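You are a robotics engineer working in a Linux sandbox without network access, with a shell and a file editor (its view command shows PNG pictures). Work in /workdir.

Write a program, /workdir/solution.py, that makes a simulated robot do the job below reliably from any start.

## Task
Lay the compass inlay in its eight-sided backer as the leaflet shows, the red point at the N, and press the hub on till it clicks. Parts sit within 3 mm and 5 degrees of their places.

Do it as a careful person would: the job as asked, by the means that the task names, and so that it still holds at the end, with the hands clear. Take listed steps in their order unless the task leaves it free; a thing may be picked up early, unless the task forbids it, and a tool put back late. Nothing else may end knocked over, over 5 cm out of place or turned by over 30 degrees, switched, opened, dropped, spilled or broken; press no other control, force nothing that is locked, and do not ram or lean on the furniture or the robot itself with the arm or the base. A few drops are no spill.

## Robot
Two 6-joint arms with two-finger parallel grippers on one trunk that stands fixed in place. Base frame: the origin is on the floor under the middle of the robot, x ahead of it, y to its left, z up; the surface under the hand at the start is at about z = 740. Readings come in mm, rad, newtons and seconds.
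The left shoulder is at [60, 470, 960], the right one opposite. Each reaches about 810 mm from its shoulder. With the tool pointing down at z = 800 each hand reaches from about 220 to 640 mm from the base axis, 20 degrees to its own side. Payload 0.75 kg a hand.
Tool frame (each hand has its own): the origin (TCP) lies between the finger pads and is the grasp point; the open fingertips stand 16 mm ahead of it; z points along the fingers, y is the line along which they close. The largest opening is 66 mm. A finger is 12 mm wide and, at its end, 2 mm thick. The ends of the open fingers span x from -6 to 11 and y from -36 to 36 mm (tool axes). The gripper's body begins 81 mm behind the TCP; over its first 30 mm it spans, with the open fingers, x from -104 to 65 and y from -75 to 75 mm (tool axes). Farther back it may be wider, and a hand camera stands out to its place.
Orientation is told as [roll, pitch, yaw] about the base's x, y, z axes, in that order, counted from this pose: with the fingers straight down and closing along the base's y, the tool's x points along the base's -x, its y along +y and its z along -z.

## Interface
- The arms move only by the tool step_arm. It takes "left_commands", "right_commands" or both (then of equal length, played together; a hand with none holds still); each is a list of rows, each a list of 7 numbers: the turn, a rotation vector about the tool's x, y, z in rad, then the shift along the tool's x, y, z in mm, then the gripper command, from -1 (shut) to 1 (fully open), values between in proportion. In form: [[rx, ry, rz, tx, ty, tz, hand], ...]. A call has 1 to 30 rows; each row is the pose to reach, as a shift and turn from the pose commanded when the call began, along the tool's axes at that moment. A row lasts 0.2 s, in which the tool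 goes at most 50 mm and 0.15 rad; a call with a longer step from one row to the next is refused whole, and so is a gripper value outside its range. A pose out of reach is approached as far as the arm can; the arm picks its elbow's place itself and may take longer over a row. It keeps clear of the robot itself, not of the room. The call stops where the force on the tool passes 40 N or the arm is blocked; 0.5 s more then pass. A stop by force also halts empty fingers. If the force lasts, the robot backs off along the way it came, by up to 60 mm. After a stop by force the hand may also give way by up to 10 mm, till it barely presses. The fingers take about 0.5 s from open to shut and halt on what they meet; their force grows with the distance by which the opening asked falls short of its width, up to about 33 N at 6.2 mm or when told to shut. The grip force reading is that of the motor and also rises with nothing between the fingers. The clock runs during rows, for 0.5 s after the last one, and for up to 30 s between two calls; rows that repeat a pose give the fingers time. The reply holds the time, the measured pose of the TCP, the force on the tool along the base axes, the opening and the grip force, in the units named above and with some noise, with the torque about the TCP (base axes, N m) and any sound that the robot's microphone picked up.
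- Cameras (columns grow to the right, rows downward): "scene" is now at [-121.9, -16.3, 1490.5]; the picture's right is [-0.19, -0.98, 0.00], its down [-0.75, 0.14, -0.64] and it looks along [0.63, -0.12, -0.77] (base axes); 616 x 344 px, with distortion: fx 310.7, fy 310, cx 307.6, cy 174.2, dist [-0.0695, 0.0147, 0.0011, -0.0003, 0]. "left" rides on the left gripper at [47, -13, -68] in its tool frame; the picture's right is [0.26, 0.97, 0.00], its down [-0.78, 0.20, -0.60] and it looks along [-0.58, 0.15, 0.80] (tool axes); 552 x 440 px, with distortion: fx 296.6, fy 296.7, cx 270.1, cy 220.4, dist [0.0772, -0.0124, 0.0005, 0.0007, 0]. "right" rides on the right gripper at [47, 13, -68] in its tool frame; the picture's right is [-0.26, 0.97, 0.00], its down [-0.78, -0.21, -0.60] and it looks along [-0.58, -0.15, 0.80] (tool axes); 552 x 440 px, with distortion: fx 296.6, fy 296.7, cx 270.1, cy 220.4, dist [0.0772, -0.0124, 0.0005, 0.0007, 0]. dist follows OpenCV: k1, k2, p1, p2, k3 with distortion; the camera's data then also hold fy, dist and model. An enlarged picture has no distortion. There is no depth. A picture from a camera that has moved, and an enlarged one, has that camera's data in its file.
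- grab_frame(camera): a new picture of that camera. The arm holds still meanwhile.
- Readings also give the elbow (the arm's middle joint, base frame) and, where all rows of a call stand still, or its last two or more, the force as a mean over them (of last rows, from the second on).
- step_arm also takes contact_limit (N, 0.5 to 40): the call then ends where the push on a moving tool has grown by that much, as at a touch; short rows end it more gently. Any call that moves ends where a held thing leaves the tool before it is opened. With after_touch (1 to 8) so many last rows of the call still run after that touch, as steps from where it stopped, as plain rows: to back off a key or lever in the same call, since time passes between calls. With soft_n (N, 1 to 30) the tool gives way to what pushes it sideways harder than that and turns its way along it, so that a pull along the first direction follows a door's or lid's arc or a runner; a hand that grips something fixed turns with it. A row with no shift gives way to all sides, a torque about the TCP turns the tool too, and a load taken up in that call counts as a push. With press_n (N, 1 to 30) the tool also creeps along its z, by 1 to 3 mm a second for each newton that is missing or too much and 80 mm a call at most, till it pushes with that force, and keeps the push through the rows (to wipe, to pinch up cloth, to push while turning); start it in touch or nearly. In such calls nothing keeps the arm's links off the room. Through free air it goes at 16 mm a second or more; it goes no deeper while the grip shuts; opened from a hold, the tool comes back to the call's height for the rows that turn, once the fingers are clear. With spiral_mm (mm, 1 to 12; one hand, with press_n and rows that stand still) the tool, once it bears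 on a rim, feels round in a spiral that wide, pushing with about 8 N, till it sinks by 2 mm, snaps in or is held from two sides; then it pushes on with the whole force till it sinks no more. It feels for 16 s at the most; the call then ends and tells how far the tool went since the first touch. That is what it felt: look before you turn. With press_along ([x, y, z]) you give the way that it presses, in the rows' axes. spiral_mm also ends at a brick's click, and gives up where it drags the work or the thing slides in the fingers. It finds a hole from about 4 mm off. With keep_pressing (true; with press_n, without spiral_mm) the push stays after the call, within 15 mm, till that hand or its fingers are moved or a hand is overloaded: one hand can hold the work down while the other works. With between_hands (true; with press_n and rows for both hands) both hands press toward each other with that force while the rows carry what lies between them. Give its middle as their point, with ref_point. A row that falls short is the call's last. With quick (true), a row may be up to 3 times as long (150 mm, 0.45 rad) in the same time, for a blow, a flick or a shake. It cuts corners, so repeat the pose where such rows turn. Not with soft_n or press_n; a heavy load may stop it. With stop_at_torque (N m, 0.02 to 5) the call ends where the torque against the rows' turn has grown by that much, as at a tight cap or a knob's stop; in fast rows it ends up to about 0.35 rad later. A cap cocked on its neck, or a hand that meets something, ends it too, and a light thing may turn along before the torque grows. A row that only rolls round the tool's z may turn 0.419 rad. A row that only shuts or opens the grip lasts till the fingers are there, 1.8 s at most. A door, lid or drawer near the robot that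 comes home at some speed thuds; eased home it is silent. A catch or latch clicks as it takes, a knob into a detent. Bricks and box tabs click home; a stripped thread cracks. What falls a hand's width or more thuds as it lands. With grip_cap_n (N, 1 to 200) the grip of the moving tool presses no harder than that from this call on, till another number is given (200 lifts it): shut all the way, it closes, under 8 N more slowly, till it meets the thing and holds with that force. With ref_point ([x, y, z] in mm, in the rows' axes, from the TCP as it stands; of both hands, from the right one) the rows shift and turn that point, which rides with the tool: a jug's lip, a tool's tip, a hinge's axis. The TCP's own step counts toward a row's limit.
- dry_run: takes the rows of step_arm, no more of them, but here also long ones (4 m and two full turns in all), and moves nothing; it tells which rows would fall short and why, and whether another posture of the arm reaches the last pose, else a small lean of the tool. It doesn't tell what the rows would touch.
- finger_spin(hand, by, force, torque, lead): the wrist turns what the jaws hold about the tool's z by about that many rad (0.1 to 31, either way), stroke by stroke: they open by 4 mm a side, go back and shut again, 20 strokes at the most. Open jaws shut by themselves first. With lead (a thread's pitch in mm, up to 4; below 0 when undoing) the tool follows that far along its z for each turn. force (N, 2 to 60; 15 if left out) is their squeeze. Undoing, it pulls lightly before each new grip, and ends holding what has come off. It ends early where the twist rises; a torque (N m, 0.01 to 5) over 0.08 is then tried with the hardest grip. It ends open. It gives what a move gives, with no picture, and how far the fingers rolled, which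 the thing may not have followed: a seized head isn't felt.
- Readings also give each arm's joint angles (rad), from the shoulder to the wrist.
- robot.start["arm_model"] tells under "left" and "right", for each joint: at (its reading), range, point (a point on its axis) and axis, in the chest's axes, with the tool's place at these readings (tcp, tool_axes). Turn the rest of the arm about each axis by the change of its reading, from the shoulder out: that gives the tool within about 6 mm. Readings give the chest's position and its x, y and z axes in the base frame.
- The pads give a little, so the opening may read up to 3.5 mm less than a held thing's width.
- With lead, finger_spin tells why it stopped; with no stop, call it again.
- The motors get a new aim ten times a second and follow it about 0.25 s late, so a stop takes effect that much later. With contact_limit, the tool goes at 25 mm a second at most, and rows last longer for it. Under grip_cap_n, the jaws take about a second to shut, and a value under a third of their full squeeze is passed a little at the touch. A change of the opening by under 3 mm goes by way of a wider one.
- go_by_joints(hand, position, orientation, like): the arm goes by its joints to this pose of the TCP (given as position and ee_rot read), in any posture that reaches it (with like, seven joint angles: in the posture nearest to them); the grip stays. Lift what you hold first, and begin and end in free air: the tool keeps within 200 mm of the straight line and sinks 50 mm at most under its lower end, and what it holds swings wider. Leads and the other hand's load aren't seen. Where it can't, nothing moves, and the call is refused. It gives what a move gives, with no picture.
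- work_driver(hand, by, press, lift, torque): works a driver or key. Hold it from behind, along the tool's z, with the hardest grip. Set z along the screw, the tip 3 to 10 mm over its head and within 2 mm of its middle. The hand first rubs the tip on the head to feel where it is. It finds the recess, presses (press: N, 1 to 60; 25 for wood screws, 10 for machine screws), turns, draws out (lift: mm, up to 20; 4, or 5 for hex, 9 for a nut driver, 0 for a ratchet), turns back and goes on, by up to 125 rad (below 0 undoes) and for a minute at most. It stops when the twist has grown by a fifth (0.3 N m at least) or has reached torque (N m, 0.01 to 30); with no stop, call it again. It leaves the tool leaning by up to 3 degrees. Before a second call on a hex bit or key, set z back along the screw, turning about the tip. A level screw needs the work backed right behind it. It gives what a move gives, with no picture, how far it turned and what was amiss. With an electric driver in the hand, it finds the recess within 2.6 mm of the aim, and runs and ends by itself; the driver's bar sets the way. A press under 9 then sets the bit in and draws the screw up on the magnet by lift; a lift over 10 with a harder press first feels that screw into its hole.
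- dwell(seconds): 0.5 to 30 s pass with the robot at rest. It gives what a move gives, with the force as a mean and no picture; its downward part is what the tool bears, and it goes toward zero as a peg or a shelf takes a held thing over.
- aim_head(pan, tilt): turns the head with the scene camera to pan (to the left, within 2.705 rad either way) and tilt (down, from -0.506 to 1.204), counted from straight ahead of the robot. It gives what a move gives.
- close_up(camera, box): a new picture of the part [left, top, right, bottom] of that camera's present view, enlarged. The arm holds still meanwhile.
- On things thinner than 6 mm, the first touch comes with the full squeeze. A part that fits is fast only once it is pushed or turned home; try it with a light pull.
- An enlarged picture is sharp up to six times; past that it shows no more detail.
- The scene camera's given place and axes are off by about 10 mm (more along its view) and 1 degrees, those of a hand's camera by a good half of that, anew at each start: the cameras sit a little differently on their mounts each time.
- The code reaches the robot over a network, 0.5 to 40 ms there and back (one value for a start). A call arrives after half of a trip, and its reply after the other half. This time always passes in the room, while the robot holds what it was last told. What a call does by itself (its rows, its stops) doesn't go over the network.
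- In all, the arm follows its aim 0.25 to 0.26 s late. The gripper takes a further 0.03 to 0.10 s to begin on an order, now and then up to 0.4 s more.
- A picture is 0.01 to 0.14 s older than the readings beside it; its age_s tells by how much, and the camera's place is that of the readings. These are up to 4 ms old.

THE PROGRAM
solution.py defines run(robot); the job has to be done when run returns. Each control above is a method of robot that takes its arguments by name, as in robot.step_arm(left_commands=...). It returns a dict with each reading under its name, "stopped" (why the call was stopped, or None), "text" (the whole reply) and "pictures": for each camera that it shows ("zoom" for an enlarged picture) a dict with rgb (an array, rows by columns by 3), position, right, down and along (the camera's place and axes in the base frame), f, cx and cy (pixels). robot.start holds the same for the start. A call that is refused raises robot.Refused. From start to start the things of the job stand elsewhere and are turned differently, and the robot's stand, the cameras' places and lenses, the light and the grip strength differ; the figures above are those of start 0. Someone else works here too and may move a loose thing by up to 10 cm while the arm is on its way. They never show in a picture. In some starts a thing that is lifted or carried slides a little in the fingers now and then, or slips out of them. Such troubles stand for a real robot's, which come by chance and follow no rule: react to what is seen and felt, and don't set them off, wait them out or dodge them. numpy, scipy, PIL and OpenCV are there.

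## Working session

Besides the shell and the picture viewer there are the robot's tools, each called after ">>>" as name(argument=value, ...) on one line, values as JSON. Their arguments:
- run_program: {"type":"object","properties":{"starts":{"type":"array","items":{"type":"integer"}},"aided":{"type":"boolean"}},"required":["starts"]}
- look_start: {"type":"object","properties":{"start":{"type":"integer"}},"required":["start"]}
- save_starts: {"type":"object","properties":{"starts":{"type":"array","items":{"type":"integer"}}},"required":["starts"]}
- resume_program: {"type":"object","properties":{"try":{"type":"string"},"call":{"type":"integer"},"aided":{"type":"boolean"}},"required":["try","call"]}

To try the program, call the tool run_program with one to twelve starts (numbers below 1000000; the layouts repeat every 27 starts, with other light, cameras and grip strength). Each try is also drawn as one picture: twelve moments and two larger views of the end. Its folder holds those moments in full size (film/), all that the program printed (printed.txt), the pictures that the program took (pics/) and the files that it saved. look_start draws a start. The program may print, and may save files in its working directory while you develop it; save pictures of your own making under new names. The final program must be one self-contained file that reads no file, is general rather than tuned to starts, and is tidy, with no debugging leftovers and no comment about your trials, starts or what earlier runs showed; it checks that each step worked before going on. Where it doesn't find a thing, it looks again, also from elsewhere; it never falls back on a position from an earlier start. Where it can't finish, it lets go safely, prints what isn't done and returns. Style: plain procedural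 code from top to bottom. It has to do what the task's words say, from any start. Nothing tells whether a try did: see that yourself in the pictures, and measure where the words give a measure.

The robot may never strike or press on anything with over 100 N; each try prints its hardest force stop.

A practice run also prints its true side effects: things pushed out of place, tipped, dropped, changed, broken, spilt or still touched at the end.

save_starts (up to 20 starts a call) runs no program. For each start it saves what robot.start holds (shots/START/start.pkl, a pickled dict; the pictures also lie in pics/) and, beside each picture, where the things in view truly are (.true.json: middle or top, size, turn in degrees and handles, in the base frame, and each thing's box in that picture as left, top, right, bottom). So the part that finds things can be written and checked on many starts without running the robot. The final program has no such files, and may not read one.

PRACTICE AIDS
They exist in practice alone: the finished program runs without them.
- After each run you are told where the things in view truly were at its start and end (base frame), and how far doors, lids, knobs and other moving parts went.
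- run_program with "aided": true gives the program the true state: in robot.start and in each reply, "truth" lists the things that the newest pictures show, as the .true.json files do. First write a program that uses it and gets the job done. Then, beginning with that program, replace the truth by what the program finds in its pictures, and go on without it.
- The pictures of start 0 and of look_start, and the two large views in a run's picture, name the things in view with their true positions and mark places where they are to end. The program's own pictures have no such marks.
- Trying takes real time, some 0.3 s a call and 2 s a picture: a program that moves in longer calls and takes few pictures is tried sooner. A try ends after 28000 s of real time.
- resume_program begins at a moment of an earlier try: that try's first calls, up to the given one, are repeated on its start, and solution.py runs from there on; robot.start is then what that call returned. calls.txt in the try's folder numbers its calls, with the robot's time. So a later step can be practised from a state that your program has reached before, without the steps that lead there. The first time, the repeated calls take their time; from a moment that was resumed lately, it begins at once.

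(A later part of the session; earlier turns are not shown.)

```bash
cd /workdir; cat src/a_geometry.py src/b_vision.py
```

```text
"""Lay the compass inlay in its backer and press the hub on.

Lengths are in mm and angles in rad. A pose is a 4 x 4 matrix. The map frame is the base
frame as the head camera sees it; each arm learns where it truly is in that frame from the
pictures of its hand camera.
"""
import functools
import itertools

import cv2
import numpy as np
from numpy.linalg import inv, norm
from scipy.spatial.transform import Rotation

# ---------------------------------------------------------------- the kit
TABLE = 740.0
FLOOR, PLATE = 12.0, 17.0           # the pockets' floor and the plate's top, over the table
HEIGHT = 21.6                       # of the points and the border pieces
CHANNEL, RIM = (117.5, 150.5), 158.0
HUB_RADIUS, HUB_SIDE, HUB_TOP = 18.7, 28.0, 33.0
# Half outlines as (along, across): of pockets from the backer's middle, of pieces from their own.
POCKETS = ([(23.0, 6.9), (47.0, 16.95), (113.5, 1.9)], [(22.85, 6.05), (41.95, 13.45), (90.5, 1.9)])
LONG = [(-45.75, 5.85), (-20.3, 16.5), (45.75, 1.5)]
SHORT = [(-34.1, 5.0), (-13.9, 13.0), (34.1, 1.6)]
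BORDER = [(-15.9, 48.35), (15.9, 61.4)]
# Each piece's x points away from the backer's middle: half outline, colours left and right.
PIECES = {"north": (LONG, "white", "red"), "long": (LONG, "white", "dark"), "short": (SHORT, "white", "dark"),
          "brown": (BORDER, "dark", "dark"), "orange": (BORDER, "orange", "orange")}
# The leaflet's order: kind, eighths of a turn from the N, distance from the middle.
PLACES = ([("north", 0, 67.25)] + [("long", k, 67.25) for k in (2, 4, 6)] + [("short", k, 56.0) for k in (1, 3, 5, 7)]
          + [("brown", k, 134.0) for k in (0, 2, 4, 6)] + [("orange", k, 134.0) for k in (1, 3, 5, 7)] + [("hub", 0, 0.0)])
COLOURS = {"table": (115, 135, 115), "floor": (220, 180, 125), "red floor": (195, 70, 60), "plate": (190, 145, 80),
           "plate side": (75, 50, 20), "base side": (110, 85, 50), "pin": (130, 85, 15), "finger": (28, 28, 24),
           "white": (238, 218, 185), "white side": (140, 125, 98), "dark": (80, 60, 52), "dark side": (35, 24, 18),
           "red": (200, 62, 42), "red side": (105, 28, 18), "orange": (185, 100, 45), "orange side": (100, 50, 20),
           "brass": (205, 150, 45), "brass side": (80, 65, 20)}

# ---------------------------------------------------------------- the robot
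SIDES = {"left": 1, "right": -1}
SHOULDER = np.array([60.0, 470.0, 960.0])
UPPER_ARM, FOREARM, HAND = np.array([59.55, 0.0, 300.0]), 300.0, 199.7
JOINT_RANGE = np.array([(-3.0, 3.0), (-1.75, 1.18), (0.5, 3.0), (-2.9, 2.9), (0.3, 2.14), (-2.95, 2.95)])
FINGERTIP = np.array([4.6, 0.0, 16.4])   # midway between the fingers' ends, in the tool frame
DOWN = np.diag([-1.0, 1.0, -1.0, 1.0])   # the tool pointing straight down
# How far each link may sit off its drawing; the first one also takes up the map's offset.
LINK_ERRORS = np.array([(0.015, 0.015, 0.025, 15, 15, 5)] + [(0.015, 0.015, 0.015, 3, 3, 3)] * 3
                       + [(0.035, 0.035, 0.035, 7, 7, 4)] + [(0.015, 0.015, 0.015, 3, 3, 3)] + [(0.02, 0.02, 0.04, 2, 2, 2)])
PARKED = np.array([270.0, 600.0, 1050.0])
CLEAR = 52.0                             # a hand and its load travel this high over the table
FITS = 0.65                              # a thing is found where a picture shows this share of its edges
RANDOM = np.random.default_rng(0)


# ---------------------------------------------------------------- poses
def pose(turn=(0, 0, 0), shift=(0, 0, 0)):
    """The pose with this rotation vector and this origin."""
    result = np.eye(4)
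    result[:3, :3], result[:3, 3] = cv2.Rodrigues(np.array(turn, float))[0], shift
    return result


def shifted(x, y, z):
    return np.array([[1, 0, 0, x], [0, 1, 0, y], [0, 0, 1, z], [0, 0, 0, 1]], float)


def level(x, y, z, yaw):
    return pose((0, 0, yaw), (x, y, z))


def twist(matrix):
    """A pose as six numbers: rotation vector and origin."""
    return np.r_[Rotation.from_matrix(matrix[:3, :3]).as_rotvec(), matrix[:3, 3]]


def untwist(numbers):
    return pose(numbers[:3], numbers[3:])


def carry(matrix, points):
    return np.asarray(points, float) @ matrix[:3, :3].T + matrix[:3, 3]


def yaw_of(matrix):
    return np.arctan2(matrix[1, 0] - matrix[0, 1], matrix[0, 0] + matrix[1, 1])


def tilt_of(matrix):
    return np.arccos(np.clip(matrix[2, 2], -1, 1))


def wrap(angle):
    return (angle + np.pi) % (2 * np.pi) - np.pi


def unit(vector):
    return vector / (norm(vector, axis=-1, keepdims=True) + 1e-9)


# ---------------------------------------------------------------- shapes
def raised(outline, z):
    return np.c_[outline, np.full(len(outline), z)]


def mirrored(half):
    """The whole outline, anticlockwise."""
    return np.array([(x, -y) for x, y in half] + half[::-1])


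def polygon(apothem, corners=8):
    angles = (np.arange(corners) + 0.5) * 2 * np.pi / corners
    return np.c_[np.cos(angles), np.sin(angles)] * apothem / np.cos(np.pi / corners)


def band(low, high, colour):
    """The faces between two rings of corners."""
    return [([np.array([low[i - 1], low[i], high[i], high[i - 1]])], colour) for i in range(len(low))]


def walls(outline, bottom, top, colour):
    return band(raised(outline, bottom), raised(outline, top), colour)


def backer_faces():
    """In the order in which they cover each other."""
    star = np.vstack([carry(level(0, 0, 0, k * np.pi / 4), raised(mirrored(POCKETS[k % 2]), 0))[:, :2] for k in range(8)])
    plate, inner, outer, pin = polygon(CHANNEL[0]), polygon(CHANNEL[1])[::-1], polygon(RIM), polygon(5, 16)
    return (walls(outer, 0, FLOOR, "base side")
            + [([raised(outer, FLOOR)], "floor"), ([raised(star[:6], FLOOR)], "red floor")]
            + walls(star[::-1], FLOOR, PLATE, "plate side") + walls(plate, FLOOR, PLATE, "plate side")
            + walls(inner, FLOOR, PLATE, "dark side") + walls(outer, FLOOR, PLATE, "dark side")
            + [([raised(plate, PLATE), raised(star[::-1], PLATE)], "plate"),
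               ([raised(outer, PLATE), raised(inner, PLATE)], "dark")]
            + walls(pin, FLOOR, 20, "pin") + [([raised(pin, 20)], "pin")])


def piece_faces(kind, bottom):
    if kind == "hub":
        ring = polygon(HUB_RADIUS, 20)
        return (walls(ring, bottom, HUB_SIDE, "brass side") + [([raised(ring[::-1], bottom)], "brass side")]
                + band(raised(ring, HUB_SIDE), raised(ring / 20, HUB_TOP), "brass") + [([raised(ring / 20, HUB_TOP)], "brass")])
    half, left, right = PIECES[kind]
    outlines = [(mirrored(half), left)]
    if left != right:
        side = np.array([(half[0][0], 0), (half[-1][0], 0)] + half[::-1])
        outlines = [(side, left), (side[::-1] * (1, -1), right)]
    faces = []
    for outline, colour in outlines:
        faces += [face for face in walls(outline, bottom, HEIGHT, colour + " side") if face[0][0][:, 1].any()]
        faces += [([raised(outline, HEIGHT)], colour), ([raised(outline[::-1], bottom)], colour)]
    return faces


def finger_rings(width, *lengths):
    """For each finger, its four corners at each of these distances behind its end."""
    end = np.array([(-0.5, -0.1, 16.4), (9.8, -0.1, 16.4), (9.5, 1.6, 16.4), (-0.5, 1.6, 16.4)])
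    slope = np.array([(-11.4, 3.1, -31.4), (9.4, 3.1, -31.4), (5.9, 14.4, -31.4), (-11.4, 14.4, -31.4)]) / 31.4
    rings = np.array([end + slope * length for length in lengths]) + (0, width / 2, 0)
    return rings, rings[:, ::-1] * (1, -1, 1)


@functools.lru_cache(maxsize=64)
def shape(kind, detail=0):
    """Faces and edges of a thing. detail: how deep a piece is sunk, or how far the fingers are open."""
    if kind == "fingers":
        faces = [face for rings in finger_rings(detail, 60, 0) for face in band(*rings, "finger")]
    else:
        faces = backer_faces() if kind == "backer" else piece_faces(kind, detail)
    loops = [(index, loop) for index, (face, _) in enumerate(faces) for loop in face]
    return {"faces": faces, "colours": np.array([COLOURS[colour] for _, colour in faces], np.float32),
            "normals": unit(np.array([np.cross(face[0], np.roll(face[0], -1, 0)).sum(0) for face, _ in faces])),
            "anchors": np.array([face[0][0] for face, _ in faces]),
            "starts": np.vstack([loop for _, loop in loops]), "ends": np.vstack([np.roll(loop, -1, 0) for _, loop in loops]),
            "owners": np.concatenate([[index] * len(loop) for index, loop in loops])}


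def new_thing(kind, where, detail=0):
    """place: its index in PLACES once it is seated. doubt: by how much its pose may be off."""
    return {"kind": kind, "pose": where, "detail": detail, "place": None, "doubt": 1.0}


def shape_of(thing):
    return shape(thing["kind"], thing["detail"])


def corners_of(thing):
    return carry(thing["pose"], shape_of(thing)["starts"])


def move_things(things, motion):
    for thing in things:
        thing["pose"] = motion @ thing["pose"]


# ---------------------------------------------------------------- seeing
def new_view(picture):
    """A picture without distortion, with its lens and its camera's pose."""
    image, blind = picture["rgb"].astype(np.float32), np.zeros(picture["rgb"].shape[:2], np.uint8)
    lens = np.array([[picture["f"], 0, picture["cx"]], [0, picture.get("fy", picture["f"]), picture["cy"]], [0, 0, 1]])
    if np.any(picture.get("dist", 0)):
        maps = cv2.initUndistortRectifyMap(lens, np.array(picture["dist"], float), None, lens, image.shape[1::-1], cv2.CV_32FC1)
        image = cv2.remap(image, *maps, cv2.INTER_CUBIC, borderMode=cv2.BORDER_REPLICATE)
        blind = cv2.dilate(cv2.remap(blind, *maps, cv2.INTER_NEAREST, borderValue=1), np.ones((5, 5)))
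    axes = np.c_[picture["right"], picture["down"], picture["along"]]
    return {"image": cv2.GaussianBlur(image, (0, 0), 0.6), "lens": lens, "blind": blind > 0,
            "camera": pose(Rotation.from_matrix(axes).as_rotvec(), picture["position"])}


def pixels(lens, points):
    """Where points, given in the camera's frame, show in its picture."""
    return points[..., :2] / np.maximum(points[..., 2:], 1e-3) * lens.diagonal()[:2] + lens[:2, 2]


def project(view, points):
    return pixels(view["lens"], carry(inv(view["camera"]), points))


def look_up(image, where, method=cv2.INTER_LINEAR):
    return cv2.remap(image, where.astype(np.float32), None, method, borderMode=cv2.BORDER_REPLICATE)


def fill(image, loops, value):
    cv2.fillPoly(image, [np.round(np.clip(loop, -1e5, 1e5) * 16).astype(np.int32) for loop in loops], value, shift=4)


def paint(view, things):
    """What the view should show: a face's number for each pixel, the faces' colours, each thing's first number."""
    labels = np.zeros(view["blind"].shape, np.int32)
    firsts = np.cumsum([1] + [len(shape_of(thing)["faces"]) for thing in things])
    eye, back = view["camera"][:3, 3], inv(view["camera"])
    distances = [np.inf if thing["kind"] == "backer" else norm(thing["pose"][:3, 3] - eye) for thing in things]
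    for index in np.argsort(distances)[::-1]:
        form, seen = shape_of(things[index]), back @ things[index]["pose"]
        for face in np.flatnonzero(((inv(seen)[:3, 3] - form["anchors"]) * form["normals"]).sum(1) > 0):
            loops = [carry(seen, loop) for loop in form["faces"][face][0]]
            if loops[0][:, 2].max() > 3:
                fill(labels, [pixels(view["lens"], np.maximum(loop, (-1e5, -1e5, 3))) for loop in loops], int(firsts[index] + face))
    colours = np.vstack([np.float32([COLOURS["table"]])] + [shape_of(thing)["colours"] for thing in things])
    return labels, colours, firsts


def edge_samples(view, things, chosen, gap=4.0):
    """Points on the visible edges of the chosen things, with each edge's normal and step in colour."""
    labels, colours, firsts = paint(view, things)
    size, parts = np.array(labels.shape[::-1]), []
    for index, thing in enumerate(things):
        if not any(thing is other for other in chosen):
            continue
        form, seen = shape_of(thing), inv(view["camera"]) @ thing["pose"]
        starts, ends = carry(seen, form["starts"]), carry(seen, form["ends"])
        ahead = np.minimum(starts[:, 2], ends[:, 2]) > 3
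        spans = pixels(view["lens"], ends) - pixels(view["lens"], starts)
        counts = (np.minimum(norm(spans, axis=1), 900) / gap + np.arange(len(spans)) * 0.618 % 1).astype(int) * ahead
        edge = np.repeat(np.arange(len(spans)), counts)
        share = (np.arange(len(edge)) - (np.cumsum(counts) - counts)[edge] + 0.5) / counts[edge]
        local = form["starts"][edge] + share[:, None] * (form["ends"] - form["starts"])[edge]
        parts.append((np.full(len(edge), index), firsts[index] + form["owners"][edge], local,
                      carry(thing["pose"], local), unit(spans[edge, ::-1] * (-1, 1))))
    owner, face, local, point, normal = map(np.concatenate, zip(*parts))
    at = project(view, point)
    probes = np.clip(np.round(at + np.reshape([-3, -1.6, 0, 1.6, 3], (5, 1, 1)) * normal), 0, size - 1).astype(int)
    found = labels[probes[..., 1], probes[..., 0]]
    deep, inside, _, outside, beyond = colours[found]
    keep = (((at > 6) & (at < size - 7)).all(1) & (found[1] == face) & (deep == inside).all(1) & (outside == beyond).all(1)
            & (norm(outside - inside, axis=1) > 25) & ~view["blind"][probes[2, :, 1], probes[2, :, 0]])
    if things[0]["kind"] == "fingers":      # only their ends have the modelled shape
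        keep &= local[:, 2] > -10
    samples = {"owner": owner, "local": local, "point": point, "at": at, "normal": normal, "step": outside - inside}
    return {name: values[keep] for name, values in samples.items()}, colours[labels]


def find_edges(view, samples, reach):
    """How far from each sample, along its normal, the picture has such a step in colour, and whether it has one."""
    steps = np.arange(-reach - 1, reach + 1.01, 0.5)
    profile = look_up(view["image"], samples["at"][:, None] + steps[:, None] * samples["normal"][:, None], cv2.INTER_CUBIC)
    slope, steps = np.einsum("nsc,nc->ns", profile[:, 2:] - profile[:, :-2], unit(samples["step"])), steps[1:-1]
    best, rows = np.argmax((slope * np.exp(-0.5 * (steps / reach) ** 2))[:, 1:-1], 1) + 1, np.arange(len(slope))
    for _ in range(2):
        climb = (slope[rows, best + 1] > slope[rows, best]) * 1 - (slope[rows, best - 1] > slope[rows, best])
        best = np.clip(best + climb, 1, len(steps) - 2)
    before, peak, after = slope[rows, best - 1], slope[rows, best], slope[rows, best + 1]
    real = (peak >= before) & (peak >= after) & (peak > np.maximum(3, 0.06 * norm(samples["step"], axis=1)))
    return steps[best] + real * 0.25 * (before - after) / np.minimum(before - 2 * peak + after, -1e-6), real


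def agreement(view, things, chosen, tolerance=2.0):
    """The share of the chosen things' edge samples that the picture bears out, and their number."""
    samples, _ = edge_samples(view, things, chosen, 3)
    if len(samples["at"]) == 0:
        return 0.0, 0
    offsets, real = find_edges(view, samples, tolerance + 1)
    return np.mean(real & (abs(offsets) < tolerance)), len(offsets)


def new_group(members, frame, spread):
    """Things that move as one, about a frame, by about so much in each of the six ways (or with this covariance)."""
    spread = np.asarray(spread, float)
    return {"members": members, "frame": frame.copy(), "moved": np.zeros(6),
            "covariance": np.diag(spread ** 2 + 1e-12) if spread.ndim == 1 else spread}


def motion_of(group, moved):
    return group["frame"] @ untwist(moved) @ inv(group["frame"])


def search(view, things, group, tries=1500):
    """Move a group to where its edges suit the picture best, by a random search from coarse to fine."""
    samples, expected = edge_samples(view, things, group["members"])
    if len(samples["at"]) < 8:
        return
    picked = RANDOM.permutation(len(samples["at"]))[:200]
    at, normal = samples["at"][picked], samples["normal"][picked]
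    points, seen = carry(inv(group["frame"]), samples["point"][picked]), inv(view["camera"]) @ group["frame"]
    root = np.linalg.cholesky(group["covariance"])
    guesses = RANDOM.normal(size=(2 * tries, 6)) * RANDOM.uniform(0.2, 1.5, (2 * tries, 1))
    for width, scatter in ((12, 0.25), (9, 0.18), (7, 0.12), (5, 0.08), (4, 0.05), (3, 0.03), (2.5, 0.0)):
        image, model = (cv2.GaussianBlur(source, (0, 0), width / 2.5) for source in (view["image"], expected))
        step = (look_up(model, at[None] + width * normal) - look_up(model, at[None] - width * normal))[0]
        moves = guesses @ root.T
        turns = seen[:3, :3] @ Rotation.from_rotvec(moves[:, :3]).as_matrix()
        where = pixels(view["lens"], points @ turns.transpose(0, 2, 1) + carry(seen, moves[:, 3:])[:, None])
        found = look_up(image, where + width * normal) - look_up(image, where - width * normal)
        match = 2 * (found * step).sum(2) / ((found ** 2).sum(2) + (step ** 2).sum(1) + 400)
        hidden = look_up(view["blind"].astype(np.uint8), where, cv2.INTER_NEAREST) > 0
        score = np.where(hidden, 0.1, match).mean(1) - 0.002 * (guesses ** 2).sum(1)
        best = guesses[np.argsort(-score)[:40]]
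        parents = best[(RANDOM.random(tries) ** 2 * len(best)).astype(int)]
        blend = (best[RANDOM.integers(len(best), size=tries)] - parents) * RANDOM.normal(0, 0.3, (tries, 1))
        guesses = np.vstack([best, parents + blend + RANDOM.normal(size=(tries, 6)) * RANDOM.uniform(0, scatter, (tries, 1))])
    group["moved"] = root @ best[0]
    move_things(group["members"], motion_of(group, group["moved"]))


def refine(view, things, groups, reaches=(6, 4, 3, 2)):
    """Move groups, each inside those before it, till their edges lie on the picture's. Gives the fit's covariance."""
    prior = np.zeros((6 * len(groups),) * 2)
    for k, group in enumerate(groups):
        prior[6 * k:6 * k + 6, 6 * k:6 * k + 6] = inv(group["covariance"])
    belongs = np.array([[any(thing is member for member in group["members"]) for thing in things] for group in groups])
    chosen, weights = [thing for thing, used in zip(things, belongs.any(0)) if used], prior

    def motions(index):
        return itertools.accumulate([np.eye(4)] + [motion_of(group, group["moved"]) if belongs[k, index] else np.eye(4)
                                                   for k, group in enumerate(groups)], np.matmul)

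    bases = [inv(list(motions(index))[-1]) @ thing["pose"] for index, thing in enumerate(things)]
    for reach in reaches:
        samples, _ = edge_samples(view, things, chosen)
        if len(samples["at"]) < 8:
            break
        offsets, real = find_edges(view, samples, reach)
        owner, normal = samples["owner"], samples["normal"]
        goal = (samples["at"] * normal).sum(1) + offsets
        for softness in (0.6, 0.35, 0.25, 0.25):
            poses = np.array([thing["pose"] for thing in things])[owner]
            points = np.einsum("nij,nj->ni", poses[:, :3, :3], samples["local"]) + poses[:, :3, 3]
            seen = carry(inv(view["camera"]), points)
            miss = (pixels(view["lens"], seen) * normal).sum(1) - goal
            across = normal * view["lens"].diagonal()[:2] / seen[:, 2:]
            slope = np.c_[across, -(across * seen[:, :2]).sum(1) / seen[:, 2]] @ view["camera"][:3, :3].T
            jacobian = np.hstack([np.c_[np.cross(points - group["frame"][:3, 3] - group["frame"][:3, :3] @ group["moved"][3:], slope)
                                        @ group["frame"][:3, :3], slope @ group["frame"][:3, :3]] * belongs[k, owner][:, None]
                                  for k, group in enumerate(groups)])
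            trust = real / (1 + (miss / (softness * reach + 0.3)) ** 2) ** 2
            weights = jacobian.T @ (jacobian * trust[:, None]) + prior
            moved = np.concatenate([group["moved"] for group in groups])
            moved -= np.linalg.solve(weights, jacobian.T @ (trust * miss) + prior @ moved)
            for group, numbers in zip(groups, moved.reshape(-1, 6)):
                group["moved"] = numbers
            for index in np.flatnonzero(belongs.any(0)):
                things[index]["pose"] = list(motions(index))[-1] @ bases[index]
    return inv(weights)
```

```bash
cd /workdir; cat src/c_arm.py src/d_survey.py
```

```text
# ---------------------------------------------------------------- the arms
def link_frames(side, joints, errors=np.zeros((7, 6))):
    """The frame of each link, last the tool's. errors: how each link truly sits on the one before."""
    roll, pitch = np.array([0, 0, -SIDES[side]]), np.array([0, 1, 0])
    links = ((0, 0, 0), UPPER_ARM, (0, 0, 0), (0, 0, FOREARM), (0, 0, 0), (0, 0, HAND))
    frames = [shifted(*SHOULDER * (1, SIDES[side], 1)) @ untwist(errors[0])]
    for axis, angle, link, error in zip((roll, pitch, pitch, roll, pitch, roll), joints, links, errors[1:]):
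        frames.append(frames[-1] @ pose(axis * angle) @ shifted(*link) @ untwist(error))
    return frames


def tool_at(side, joints):
    """The tool's pose as the robot reads it at these joint angles."""
    return link_frames(side, joints)[-1]


def joints_for(side, tool):
    """The joint angles for such a pose, with the elbow up; the arm is straight where the pose is too far."""
    sign, upper = SIDES[side], norm(UPPER_ARM)
    wrist = tool[:3, 3] - HAND * tool[:3, 2] - SHOULDER * (1, sign, 1)
    bearing, out, distance = np.arctan2(wrist[1], wrist[0]), np.hypot(*wrist[:2]), norm(wrist)
    rise = np.arctan2(out, wrist[2]) - np.arccos(min(1, (upper ** 2 + distance ** 2 - FOREARM ** 2) / (2 * upper * distance)))
    fall = np.arctan2(out - upper * np.sin(rise), wrist[2] - upper * np.cos(rise))
    lift = rise - np.arctan2(UPPER_ARM[0], UPPER_ARM[2])
    rest = (pose((0, 0, bearing)) @ pose((0, fall, 0)))[:3, :3].T @ tool[:3, :3]
    return np.array([-sign * bearing, lift, fall - lift, -sign * np.arctan2(rest[1, 2], rest[0, 2]),
                     np.arccos(np.clip(rest[2, 2], -1, 1)), -sign * np.arctan2(rest[2, 1], -rest[2, 0])])


def margin_of(joints):
    """How far the joints are inside their ranges."""
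    return min((joints - JOINT_RANGE[:, 0]).min(), (JOINT_RANGE[:, 1] - joints).min())


def read_tool(reply, side):
    return pose(Rotation.from_euler("xyz", reply[side + "_ee_rot"]).as_rotvec(), reply[side + "_position"]) @ DOWN


def take_readings(arm, reply):
    arm["joints"] = joints_for(arm["side"], read_tool(reply, arm["side"]))
    arm["width"], arm["heard"] = reply[arm["side"] + "_width"], arm["heard"] + reply["text"].lower()


def tool_of(arm, joints=None):
    """Where the tool truly is in the map, now or at these joint angles."""
    return arm["offset"] @ link_frames(arm["side"], arm["joints"] if joints is None else joints, arm["errors"])[-1]


def joints_to(arm, target):
    """The joint angles at which the tool truly has this pose."""
    joints = joints_for(arm["side"], target)
    for _ in range(4):
        joints = joints_for(arm["side"], tool_at(arm["side"], joints) @ inv(tool_of(arm, joints)) @ target)
    return joints


def reaches(arm, *targets, margin=0.0):
    return all(margin_of(joints_to(arm, target)) > margin for target in targets)


def error_slopes(arm, joints):
    """The modelled tool's pose, and how each of the links' errors turns and shifts it."""
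    frames, blocks = link_frames(arm["side"], joints, arm["errors"]), []
    for frame in frames:
        axes = frame[:3, :3]
        blocks.append(np.block([[axes, np.zeros((3, 3))], [np.cross(axes.T, frames[-1][:3, 3] - frame[:3, 3]).T, axes]]))
    return frames[-1], np.hstack(blocks)


def learn_errors(arm):
    """Fit the links' errors to all that the hand camera has told of the tool's pose."""
    prior = 1 / LINK_ERRORS.ravel() ** 2
    for _ in range(2):
        weights, pull = np.diag(prior), -prior * arm["errors"].ravel()
        for joints, expected, information, evidence in arm["sightings"]:
            tool, slopes = error_slopes(arm, joints)
            apart = np.r_[twist(tool @ inv(expected))[:3], (tool - expected)[:3, 3]]
            weights, pull = weights + slopes.T @ information @ slopes, pull + slopes.T @ (evidence - information @ apart)
        arm["covariance"] = inv(weights)
        arm["errors"] = arm["errors"] + (arm["covariance"] @ pull).reshape(7, 6)


def sag_and_friction(joints):
    """By how much each joint sinks from its command, and by how much it trails it."""
    upper, fore, hand = np.sin(np.cumsum(joints[[1, 2, 4]]) + (np.arctan2(UPPER_ARM[0], UPPER_ARM[2]), 0, 0))
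    lever = (norm(UPPER_ARM) * upper + FOREARM * fore) / 500
    return np.array([0, 25.4 * lever - 5.2, 9 * fore, 0, 10 * hand - 0.7, 0]) / 1000, np.array([2, 6.2 + 8.5 * lever, 7, 3, 3.3, 3.5]) / 1000


def send(arm, aims, **options):
    """Command these joint angles, one row each."""
    for first in range(0, len(aims), 30):
        part, back = aims[first:first + 30], inv(tool_at(arm["side"], arm["aim"]))
        rows = [[*twist(back @ tool_at(arm["side"], aim)), min(arm["opening"] / 33 - 1, 1)] for aim in part]
        reply = arm["robot"].step_arm(**{arm["side"] + "_commands": np.array(rows).tolist()}, **options)
        take_readings(arm, reply)
        arm["aim"] = part[-1]
        if reply["stopped"]:
            arm["aim"] = arm["joints"] - sag_and_friction(arm["joints"])[0]
            raise RuntimeError(f"the {arm['side']} arm was stopped: {reply['stopped']}")


def follow(arm, path):
    """Take the arm through these joint angles, leading each joint by its sag and its friction."""
    aims, behind, slack = [arm["aim"]], arm["joints"], 0.002
    for joints in path:
        behind = np.clip(behind, joints - slack, joints + slack)
        sag, friction = sag_and_friction(joints)
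        aim = joints - sag + friction * (joints - behind) / slack
        step = twist(inv(tool_at(arm["side"], aims[-1])) @ tool_at(arm["side"], aim))
        aims += list(np.linspace(aims[-1], aim, 2 + int(max(norm(step[:3]) / 0.135, norm(step[3:]) / 45)))[1:])
    send(arm, aims[1:])


def glide(arm, *targets, pace=8.0):
    """Move the tool in straight lines through these poses, by about so much a row."""
    path, start = [], tool_of(arm)
    for target in targets:
        step = twist(inv(start) @ target)
        rows = 1 + int(max(norm(step[:3]) * 250, norm(step[3:])) / pace)
        path += [joints_to(arm, start @ untwist(step * (row + 1) / rows)) for row in range(rows)]
        start = target
    if min(map(margin_of, path)) < -0.09:
        raise RuntimeError(f"a move is out of the {arm['side']} arm's reach")
    follow(arm, path)


def lowest_point(arm, tool):
    """The height of the lowest part of the hand and of what it holds."""
    points = hand_points(arm["width"])
    if arm["held"]:
        points = np.vstack([points, carry(arm["grip"], shape_of(arm["held"])["starts"])])
    return carry(tool, points)[:, 2].min()


def lifted(arm, tool, height):
    """This pose, raised till the hand and what it holds are at least so high over the table."""
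    return shifted(0, 0, max(0, TABLE + height - lowest_point(arm, tool))) @ tool


def travel(arm, target):
    """Rise clear of everything on the table, swing over and sink to the target."""
    if lowest_point(arm, tool_of(arm)) < TABLE + CLEAR - 6:
        glide(arm, lifted(arm, tool_of(arm), CLEAR), pace=10)
    arm["offset"] = np.eye(4)
    start, over = arm["joints"], lifted(arm, target, CLEAR)
    goal, heights, path = joints_to(arm, over), (lowest_point(arm, tool_of(arm)), lowest_point(arm, over)), []
    rows = 3 + int(max(norm((goal - start) * (17, 14, 12, 8, 8, 8)), norm((over - tool_of(arm))[:3, 3]) / 30) * 1.25)
    for share in np.linspace(0, 1, rows + 1)[1:]:
        share = 0.6 * share + 0.4 * share ** 2 * (3 - 2 * share)
        tool = tool_of(arm, start + (goal - start) * share)
        path.append(joints_to(arm, shifted(0, 0, np.interp(share, (0, 1), heights) - lowest_point(arm, tool)) @ tool))
    follow(arm, path + [joints_to(arm, over + (target - over) * share) for share in np.linspace(0, 1, 2 + int((over - target)[2, 3] / 10))[1:]])


def set_fingers(arm, opening):
    arm["opening"] = opening
    send(arm, [arm["aim"]] * 3)


def park(arm):
    """Take the hand out of the head camera's view, to a pose whose command is known."""
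    if lowest_point(arm, tool_of(arm)) < TABLE + 200:
        glide(arm, lifted(arm, tool_of(arm), CLEAR), pace=10)
        travel(arm, level(330, 330 * SIDES[arm["side"]], TABLE + 260, 0) @ DOWN)
    position = PARKED * (1, SIDES[arm["side"]], 1)
    take_readings(arm, arm["robot"].go_by_joints(hand=arm["side"], position=position.tolist(), orientation=[0, 0, 0]))
    arm["aim"], arm["parked"] = joints_for(arm["side"], shifted(*position) @ DOWN), True


# ---------------------------------------------------------------- the survey of the table
AREA = ((170.0, 860.0), (-660.0, 660.0))     # x and y that the head camera looks over


def overhead(position, scale):
    """An empty view from this place straight down onto the area, with scale mm to a pixel."""
    (near, far), (right, left) = AREA
    focal, size = (position[2] - TABLE) / scale, (int((far - near) / scale), int((left - right) / scale))
    lens = np.array([[focal, 0, (left - position[1]) / scale], [0, focal, (far - position[0]) / scale], [0, 0, 1]])
    return {"image": np.zeros(size + (3,), np.float32), "lens": lens, "blind": np.ones(size, bool),
            "camera": level(*position, np.pi / 2) @ DOWN}


def mosaic(views, scale):
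    """Views from one place, put together as one that looks straight down."""
    whole = overhead(views[0]["camera"][:3, 3], scale)
    for view in views:
        mapping = whole["lens"] @ whole["camera"][:3, :3].T @ view["camera"][:3, :3] @ inv(view["lens"])
        inner = np.pad(np.uint8(~view["blind"][2:-2, 2:-2]), 2)
        covered = cv2.warpPerspective(inner, mapping, whole["blind"].shape[::-1], flags=cv2.INTER_NEAREST) > 0
        whole["image"][covered] = cv2.warpPerspective(view["image"], mapping, covered.shape[::-1], flags=cv2.INTER_CUBIC)[covered]
        whole["blind"] &= ~covered
    return whole


def cropped(view, middle, radius):
    """The part of a view about a point."""
    low = np.clip(np.round(project(view, middle) - radius), 0, np.array(view["blind"].shape[::-1]) - 2 * radius).astype(int)
    part = np.s_[low[1]:low[1] + 2 * radius, low[0]:low[0] + 2 * radius]
    return dict(view, image=view["image"][part], blind=view["blind"][part], lens=view["lens"] - np.outer([*low, 0], [0, 0, 1]))


def ground(view, at, z):
    """The point at this height that shows at a pixel."""
    ray = view["camera"][:3, :3] @ inv(view["lens"]) @ (*at, 1)
    return view["camera"][:3, 3] + ray * (z - view["camera"][2, 3]) / ray[2]


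def greenish(image):
    """Where a picture with evened colours shows the table, in light or in shade."""
    red, green, blue = cv2.split(cv2.GaussianBlur(image, (0, 0), 1))
    return (green - np.maximum(red, blue) > 0.06 * green) & (green > 50) & (green < 200)


def even_colours(view):
    """Take the light and the camera's cast out of an overhead view, by the table's colour."""
    rows, columns = view["blind"].shape
    view["image"] *= COLOURS["table"] / np.median(view["image"][rows // 10:rows // 10 * 9, columns // 8:columns // 8 * 7], axis=(0, 1))
    for _ in range(2):
        table = cv2.erode(np.float32(greenish(view["image"])), np.ones((5, 5)))[..., None]
        colour, share = (cv2.blur(cv2.blur(source, (rows // 5,) * 2), (rows // 5,) * 2) for source in (view["image"] * table, table))
        view["image"] *= COLOURS["table"] * (share[..., None] + 0.01) / (colour + 0.01 * np.array(COLOURS["table"]))
    return view


def contrast(image):
    """Colours as they stand out from the table's, with shade counting for little."""
    root = np.sqrt(np.maximum(image, 0)) - np.sqrt(np.float32(COLOURS["table"]))
    return np.float32(root - 0.6 * root.mean(-1, keepdims=True))


def best_match(view, parts, middle, radius, roam, turns, free=None):
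    """Shift and turn a set of things about a point, to where it explains most of the view: (gain, share, motion)."""
    window, patch = cropped(view, middle, radius + roam), cropped(view, middle, radius)
    seen = contrast(window["image"]) * (1 if free is None else cropped(dict(view, blind=free), middle, radius + roam)["blind"][..., None])
    best = (-np.inf, 0, np.eye(4))
    for angle in np.linspace(0, 2 * np.pi, turns, endpoint=False):
        motion = level(*middle, angle) @ shifted(*-middle)
        labels, colours, _ = paint(patch, [dict(part, pose=motion @ part["pose"]) for part in parts])
        model = cv2.GaussianBlur(contrast(colours)[labels], (0, 0), 0.8)
        gains = 2 * cv2.matchTemplate(seen, model, cv2.TM_CCORR) - (model ** 2).sum()
        if gains.max() > best[0]:
            corner = np.array(np.unravel_index(gains.argmax(), gains.shape)[::-1])
            shift = ground(window, project(patch, middle) + corner, middle[2]) - middle
            best = (gains.max(), gains.max() / (model ** 2).sum(), shifted(*shift) @ motion)
    return best


def settle(view, things, members, spread):
    """Fit things that move as one to a view."""
    group = new_group(members, level(*members[0]["pose"][:3, 3], 0), spread)
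    search(view, things, group, 400)
    refine(view, things, [group], (4, 3, 2))


def hand_to_camera(view, group):
    """Put a group back, and move the camera so that it sees the same."""
    back = inv(motion_of(group, group["moved"]))
    view["camera"] = back @ view["camera"]
    move_things(group["members"], back)


def true_up(view, things, reaches):
    """Correct an overhead view's tilt and height by the known sizes of things that lie flat."""
    whole = new_group(things, shifted(500, 0, TABLE), (0.02, 0.02, 0, 0, 0, 15))
    refine(view, things, [whole] + [new_group([thing], thing["pose"], (0, 0, 0.05 * (thing["kind"] != "hub"), 30, 30, 0))
                                    for thing in things], reaches)
    hand_to_camera(view, whole)


def find_backer(view, rough, assembly):
    """Move the backer, with what sits in it, to where it is in the view."""
    warm = np.uint8(~greenish(rough["image"]) & (rough["image"][..., 0] > 1.25 * rough["image"][..., 2]))
    depth = cv2.distanceTransform(np.pad(cv2.morphologyEx(warm, cv2.MORPH_CLOSE, np.ones((7, 7))), 1), cv2.DIST_L2, 5)[1:-1, 1:-1]
    middle = ground(rough, np.unravel_index(depth.argmax(), depth.shape)[::-1], TABLE + PLATE)
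    move_things(assembly, shifted(*(middle - assembly[0]["pose"][:3, 3])[:2], 0))
    move_things(assembly, best_match(rough, assembly, middle, 92, 25, 72)[2])
    settle(view, assembly, assembly, (0, 0, 0.04, 5, 5, 0))


def misfit(view, piece, middle):
    """How much of the view about a point the piece leaves unexplained."""
    patch = cropped(view, middle, 100)
    labels, colours, _ = paint(patch, [piece])
    return ((contrast(patch["image"]) - cv2.GaussianBlur(contrast(colours)[labels], (0, 0), 1)) ** 2).sum()


def identify(view, rough, free, middle, kinds):
    """The piece of one of these kinds that lies about a point, or None."""
    pieces = []
    for kind in kinds:
        start = new_thing(kind, level(*middle[:2], TABLE, 0))
        gain, share, motion = best_match(rough, [start], middle, 42, 24, 1 if kind == "hub" else 36, free)
        if share > 0.2:
            pieces.append((gain, new_thing(kind, motion @ start["pose"])))
    pieces = [piece for gain, piece in pieces if gain > 0.6 * max(gain for gain, _ in pieces)]
    pieces += [new_thing(piece["kind"], piece["pose"] @ level(0, 0, 0, np.pi)) for piece in pieces if piece["kind"] in ("brown", "orange")]
    for piece in pieces:
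        settle(view, [piece], [piece], (0, 0, 0.06 * (piece["kind"] != "hub"), 3, 3, 0))
    pieces = [piece for piece in pieces if agreement(view, [piece], [piece])[0] > 0.75]
    return min(pieces, key=lambda piece: misfit(view, piece, pieces[0]["pose"][:3, 3]), default=None)


def shown(view, things, margin):
    """Where in a view the things show, and so many pixels around them."""
    return cv2.dilate(np.uint8(paint(view, things)[0] > 0), np.ones((2 * margin + 1,) * 2)) > 0


def find_pieces(view, rough, things, wanted):
    """Add to things those of the wanted kinds that account for what else stands out from the table."""
    table = cv2.morphologyEx(np.uint8(greenish(rough["image"])), cv2.MORPH_OPEN, np.ones((3, 3)))
    surface = cv2.fillConvexPoly(np.zeros_like(table), cv2.convexHull(cv2.findNonZero(cv2.morphologyEx(table, cv2.MORPH_OPEN, np.ones((15, 15))))), 1)
    unexplained, wanted = surface & ~table & ~shown(rough, things, 3), list(wanted)
    alone = cv2.blur(np.float32(table | shown(rough, things, 3)), (41, 41))
    while wanted:
        depth = cv2.distanceTransform(unexplained, cv2.DIST_L2, 3)
        promise = np.minimum(depth, 8) * (depth > 3.5) * alone ** 2
        if promise.max() < 0.5:
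            break
        at = np.unravel_index(promise.argmax(), depth.shape)[::-1]
        piece = identify(view, rough, ~shown(rough, things, 1), ground(rough, at, TABLE + HEIGHT / 2), sorted(set(wanted) | twins(wanted)))
        cv2.circle(unexplained, tuple(map(int, at)), 14, 0, -1)
        if piece is not None and piece["kind"] in wanted:
            wanted.remove(piece["kind"])
            things.append(piece)
            unexplained &= ~shown(rough, [piece], 3)


def twins(kinds):
    """The kinds that differ from these by their colour alone."""
    return {other for kind in kinds if kind in PIECES for other in PIECES if PIECES[other][0] == PIECES[kind][0]}
```

```bash
cd /workdir; cat src/e_hand.py src/f_world.py
```

```text
# ---------------------------------------------------------------- the hand cameras
def true_mount(picture, tool, width):
    """Where the camera truly sits on the tool, from how the fingers show in its picture: (agreement, pose)."""
    fits = []
    for _ in range(4):
        view, fingers = new_view(picture), [new_thing("fingers", np.eye(4), width)]
        view["camera"] = inv(tool) @ view["camera"]
        group = new_group(fingers, view["camera"], (0.007, 0.007, 0.007, 4, 4, 8))
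        search(view, fingers, group)
        refine(view, fingers, [group], (5, 4, 3, 2, 2))
        hand_to_camera(view, group)
        fits.append((agreement(view, fingers, fingers, 1.5)[0], view["camera"]))
    return max(fits, key=lambda fit: fit[0])


def finger_shadow(lens, size, mount, width):
    """Where the fingers hide the picture."""
    mask = np.zeros(size, np.uint8)
    for rings in finger_rings(width, 62, 0):
        fill(mask, [cv2.convexHull(np.float32(pixels(lens, carry(inv(mount), rings.reshape(-1, 3)))))[:, 0]], 1)
    return cv2.dilate(mask, np.ones((9, 9))) > 0


def new_arm(robot, side):
    arm = {"robot": robot, "side": side, "opening": 66.0, "heard": "", "held": None, "grip": None, "parked": False,
           "errors": np.zeros((7, 6)), "covariance": np.diag(LINK_ERRORS.ravel() ** 2), "sightings": [], "offset": np.eye(4)}
    take_readings(arm, robot.start)
    arm["aim"], arm["mount"] = arm["joints"], None
    return arm


def assembly_of(world):
    return [thing for thing in world["things"] if thing["kind"] == "backer" or thing["place"] is not None]


def loose_in(world):
    return [thing for thing in world["things"] if thing["kind"] != "backer" and thing["place"] is None]


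def spread_of(thing, doubt):
    """In which ways, and how far, a thing's pose may be off."""
    turn = doubt / {"backer": 150, "hub": np.inf}.get(thing["kind"], 40)
    if thing["kind"] == "backer" or lies_flat(thing):
        return 0, 0, turn, doubt, doubt, 0
    return doubt / 30, doubt / 30, turn, doubt, doubt, doubt


def lies_flat(thing):
    return tilt_of(thing["pose"]) < 1e-3 and abs(thing["pose"][2, 3] - TABLE) < 0.1


def group_of(members, doubt):
    return new_group(members, shifted(*members[0]["pose"][:3, 3]), spread_of(members[0], doubt))


def fit_again(view, things, members, doubt):
    """Seek things that aren't where they were thought to be. They stay as they were if they aren't found."""
    before = [thing["pose"] for thing in members]
    for _ in range(2):
        group = group_of(members, doubt)
        search(view, things, group)
        refine(view, things, [group])
        if agreement(view, things, members)[0] > FITS:
            return True
        for thing, old in zip(members, before):
            thing["pose"] = old
    return False


def fit_held(view, arm, things):
    """Measure how the held piece sits in the fingers."""
    piece, tool = arm["held"], view["camera"] @ inv(arm["mount"])
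    spin = piece["kind"] != "hub"
    for spread in ((0.03, 0.06, 0.02 * spin, 2, 1, 2), (0.15, 0.3, 0.15 * spin, 8, 2, 6), (0.3, 0.5, 0.3 * spin, 15, 3, 8)):
        piece["pose"] = tool @ arm["grip"]
        group = new_group([piece], tool @ shifted(*FINGERTIP), spread)
        search(view, things + [piece], group)
        refine(view, things + [piece], [group])
        share, count = agreement(view, things + [piece], [piece])
        if share > FITS and count > 30:
            arm["grip"] = inv(tool) @ piece["pose"]
            return True
    piece["pose"] = tool @ arm["grip"]
    return False


def look(world, arm):
    """Take a picture with the hand camera, and correct by it the arm, what it holds and the things in view."""
    view = new_view(world["robot"].grab_frame(camera=arm["side"])["pictures"][arm["side"]])
    arm["offset"] = np.eye(4)
    expected, slopes = error_slopes(arm, arm["joints"])
    view["camera"] = expected @ arm["mount"]
    view["blind"] |= finger_shadow(view["lens"], view["blind"].shape, arm["mount"], arm["width"])
    things = [thing for thing in world["things"] if thing is not arm["held"]]
    if arm["held"]:
        view["holds"] = fit_held(view, arm, things)
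        view["clear"], view["blind"] = view["blind"], view["blind"] | shown(view, [arm["held"]], 5)
    prior = 2 * slopes @ arm["covariance"] @ slopes.T + np.diag([0.005] * 3 + [0.8] * 3) ** 2
    whole = new_group(things, shifted(*expected[:3, 3]), prior)
    search(view, things, whole)
    owners = edge_samples(view, things, things)[0]["owner"]
    seen = [thing for index, thing in enumerate(things) if (owners == index).sum() > 10]
    sets = [[thing] for thing in loose_in(world) if any(thing is other for other in seen)] + [assembly_of(world)]
    spread = refine(view, things, [whole] + [group_of(members, members[0]["doubt"]) for members in sets], (8, 6, 4, 3, 2, 2))[:6, :6]
    hand_to_camera(view, whole)
    view["found"], good = [], 0
    for members in sets:
        share, count = agreement(view, things, members)
        if count > 25 and (share > FITS or fit_again(view, things, members, 8)):
            view["found"].append(members[0])
            members[0]["doubt"], good = 1.0, good + count * (share > FITS)
        elif count > 80:
            world["stale"] = True
    if good > 100:
        add_sighting(arm, expected, view["camera"] @ inv(arm["mount"]), prior, spread)
    arm["offset"] = view["camera"] @ inv(arm["mount"]) @ inv(tool_of(arm))
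    return view


def add_sighting(arm, expected, found, prior, spread):
    """Keep what a picture told of the tool's pose beyond what was expected of it."""
    information = inv(spread) - inv(prior)
    evidence = inv(spread) @ np.r_[twist(found @ inv(expected))[:3], (found - expected)[:3, 3]]
    blur = inv(np.eye(6) + information @ np.diag([0.003] * 3 + [0.5] * 3) ** 2)
    arm["sightings"].append((arm["joints"], expected, blur @ information, blur @ evidence))
    learn_errors(arm)


def sees(view, thing):
    return any(thing is other for other in view["found"])


# ---------------------------------------------------------------- the map
def head_views(robot):
    """The whole picture of the head camera, and enlarged ones that cover the area."""
    whole = new_view(robot.grab_frame(camera="scene")["pictures"]["scene"])
    size = np.array(whole["blind"].shape[::-1])
    corners = project(whole, [(x, y, TABLE) for x in (AREA[0][0] + 30, AREA[0][1] - 20) for y in AREA[1]])
    low, high, box = np.maximum(corners.min(0), 0), np.minimum(corners.max(0), size), size * whole["lens"][0, 0] / 1100
    starts = [np.linspace(low[k], high[k] - box[k], int(np.ceil((high - low)[k] / (box[k] - 6)))) for k in (0, 1)]
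    return [whole] + [new_view(robot.close_up(camera="scene", box=[int(value) for value in (x, y, x + box[0], y + box[1])])["pictures"]["zoom"])
                      for x, y in itertools.product(*starts)]


def missing_from(world):
    kinds = [kind for kind, _, _ in PLACES]
    for thing in world["things"][1:]:
        kinds.remove(thing["kind"])
    return kinds


def still_there(view, things, members):
    """Fit things anew where they were last seen; false if they aren't there."""
    if agreement(view, things, members)[0] < 0.8:
        fit_again(view, things, members, 6)
    refine(view, things, [group_of(members, 2)], (3, 2, 2))
    return agreement(view, things, members)[0] > 0.72


def survey(world):
    """With the hands out of the way, find the backer and the pieces with the head camera."""
    for arm in world["arms"].values():
        if not arm["parked"]:
            park(arm)
    views, first = head_views(world["robot"]), world["head"] is None
    view, rough = (even_colours(mosaic(views, scale)) for scale in (1.0, 2.0))
    backer, given = world["things"][0], view["camera"]
    if not first:
        view["camera"] = rough["camera"] = world["head"] @ given
    if first or not still_there(view, assembly_of(world), assembly_of(world)):
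        find_backer(view, rough, assembly_of(world))
    if first:
        true_up(view, [backer], (8, 6, 4, 3, 2))
        rough["camera"] = view["camera"]
    if agreement(view, assembly_of(world), [backer])[0] < 0.5:
        raise RuntimeError("the backer isn't found")
    world["things"] = [backer] + [thing for thing in world["things"][1:] if (
        still_there(view, world["things"], [thing]) if thing["place"] is None else agreement(view, world["things"], [thing])[0] > 0.5)]
    find_pieces(view, rough, world["things"], missing_from(world))
    if first:
        true_up(view, world["things"], (3, 2, 2))
        rough["camera"], world["head"] = view["camera"], view["camera"] @ inv(given)
    for thing in world["things"]:
        thing["doubt"] = 1.0
    map_table(world, rough)
    world["stale"] = False


def map_table(world, rough):
    """Note where the table is bare, and where the head camera sees nothing that may be tall."""
    bare = np.uint8(greenish(rough["image"]) | shown(rough, world["things"], 4))
    brightest, dimmest = rough["image"].max(2), rough["image"].min(2)
    grey = (brightest - dimmest < 0.2 * brightest) & (brightest > 48) & (brightest < 220)
    low = cv2.morphologyEx(bare | cv2.morphologyEx(np.uint8(grey), cv2.MORPH_OPEN, np.ones((7, 7))), cv2.MORPH_CLOSE, np.ones((7, 7)))
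    x, y = np.meshgrid(*(np.arange(*span) for span in AREA), indexing="ij")
    at = project(rough, np.stack([x, y, np.full(x.shape, TABLE)], -1))
    world["bare"] = look_up(cv2.morphologyEx(bare, cv2.MORPH_CLOSE, np.ones((3, 3))), at, cv2.INTER_NEAREST)
    world["low"] = dict(rough, image=low)


def cells(points):
    """The rows and columns of points in the maps of the table, which have a cell for each mm."""
    index = np.clip(np.round(np.asarray(points)[:, :2] - [AREA[0][0], AREA[1][0]]), 0, np.ptp(AREA, axis=1) - 1).astype(int)
    return index[:, 0], index[:, 1]


def cover(grid, points, value):
    """Fill what lies between these points in a map."""
    return cv2.fillConvexPoly(grid, cv2.convexHull(np.int32(np.c_[cells(points)][:, ::-1])), float(value))


def height_map(world, without=None):
    """How high the known things stand over the table."""
    heights = np.zeros(world["bare"].shape, np.float32)
    for corners in sorted((corners_of(thing) for thing in world["things"] if thing is not without), key=lambda points: points[:, 2].max()):
        cover(heights, corners, corners[:, 2].max() - TABLE)
    return cv2.dilate(heights, cv2.getStructuringElement(cv2.MORPH_ELLIPSE, (7, 7)))


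def room_map(blocked):
    """How far each cell is from the nearest blocked one."""
    return cv2.distanceTransform(np.pad(np.uint8(~blocked), 1), cv2.DIST_L2, 5)[1:-1, 1:-1]


@functools.lru_cache(maxsize=256)
def hand_points(width):
    """Points on the fingers, the camera and the gripper's body, in the tool frame."""
    rings = np.vstack(finger_rings(width, 0, 4, 9, 15, 22, 32, 46, 62))
    camera = list(itertools.product((30, 66), (-30, 0, 30), (-62,)))
    body = list(itertools.product((-104, -60, -20, 20, 65), (-75, -37, 0, 37, 75), (-77, -115)))
    return np.vstack([rings.reshape(-1, 3), ((rings + np.roll(rings, 1, 1)) / 2).reshape(-1, 3), camera, body])


def hand_fits(heights, tool, opening):
    points = carry(tool, hand_points(opening))
    return (points[:, 2] - TABLE - heights[cells(points)]).min() > 2.5


def hand_risk(world, tool):
    """How many points of the hand lie where the head camera can't rule out something tall."""
    points = carry(tool, hand_points(66))
    low = [look_up(world["low"]["image"], project(world["low"], where)[None], cv2.INTER_NEAREST)[0]
           for where in (points, raised(points[:, :2], TABLE))]
    return int(((low[0] | low[1]) == 0).sum())
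```

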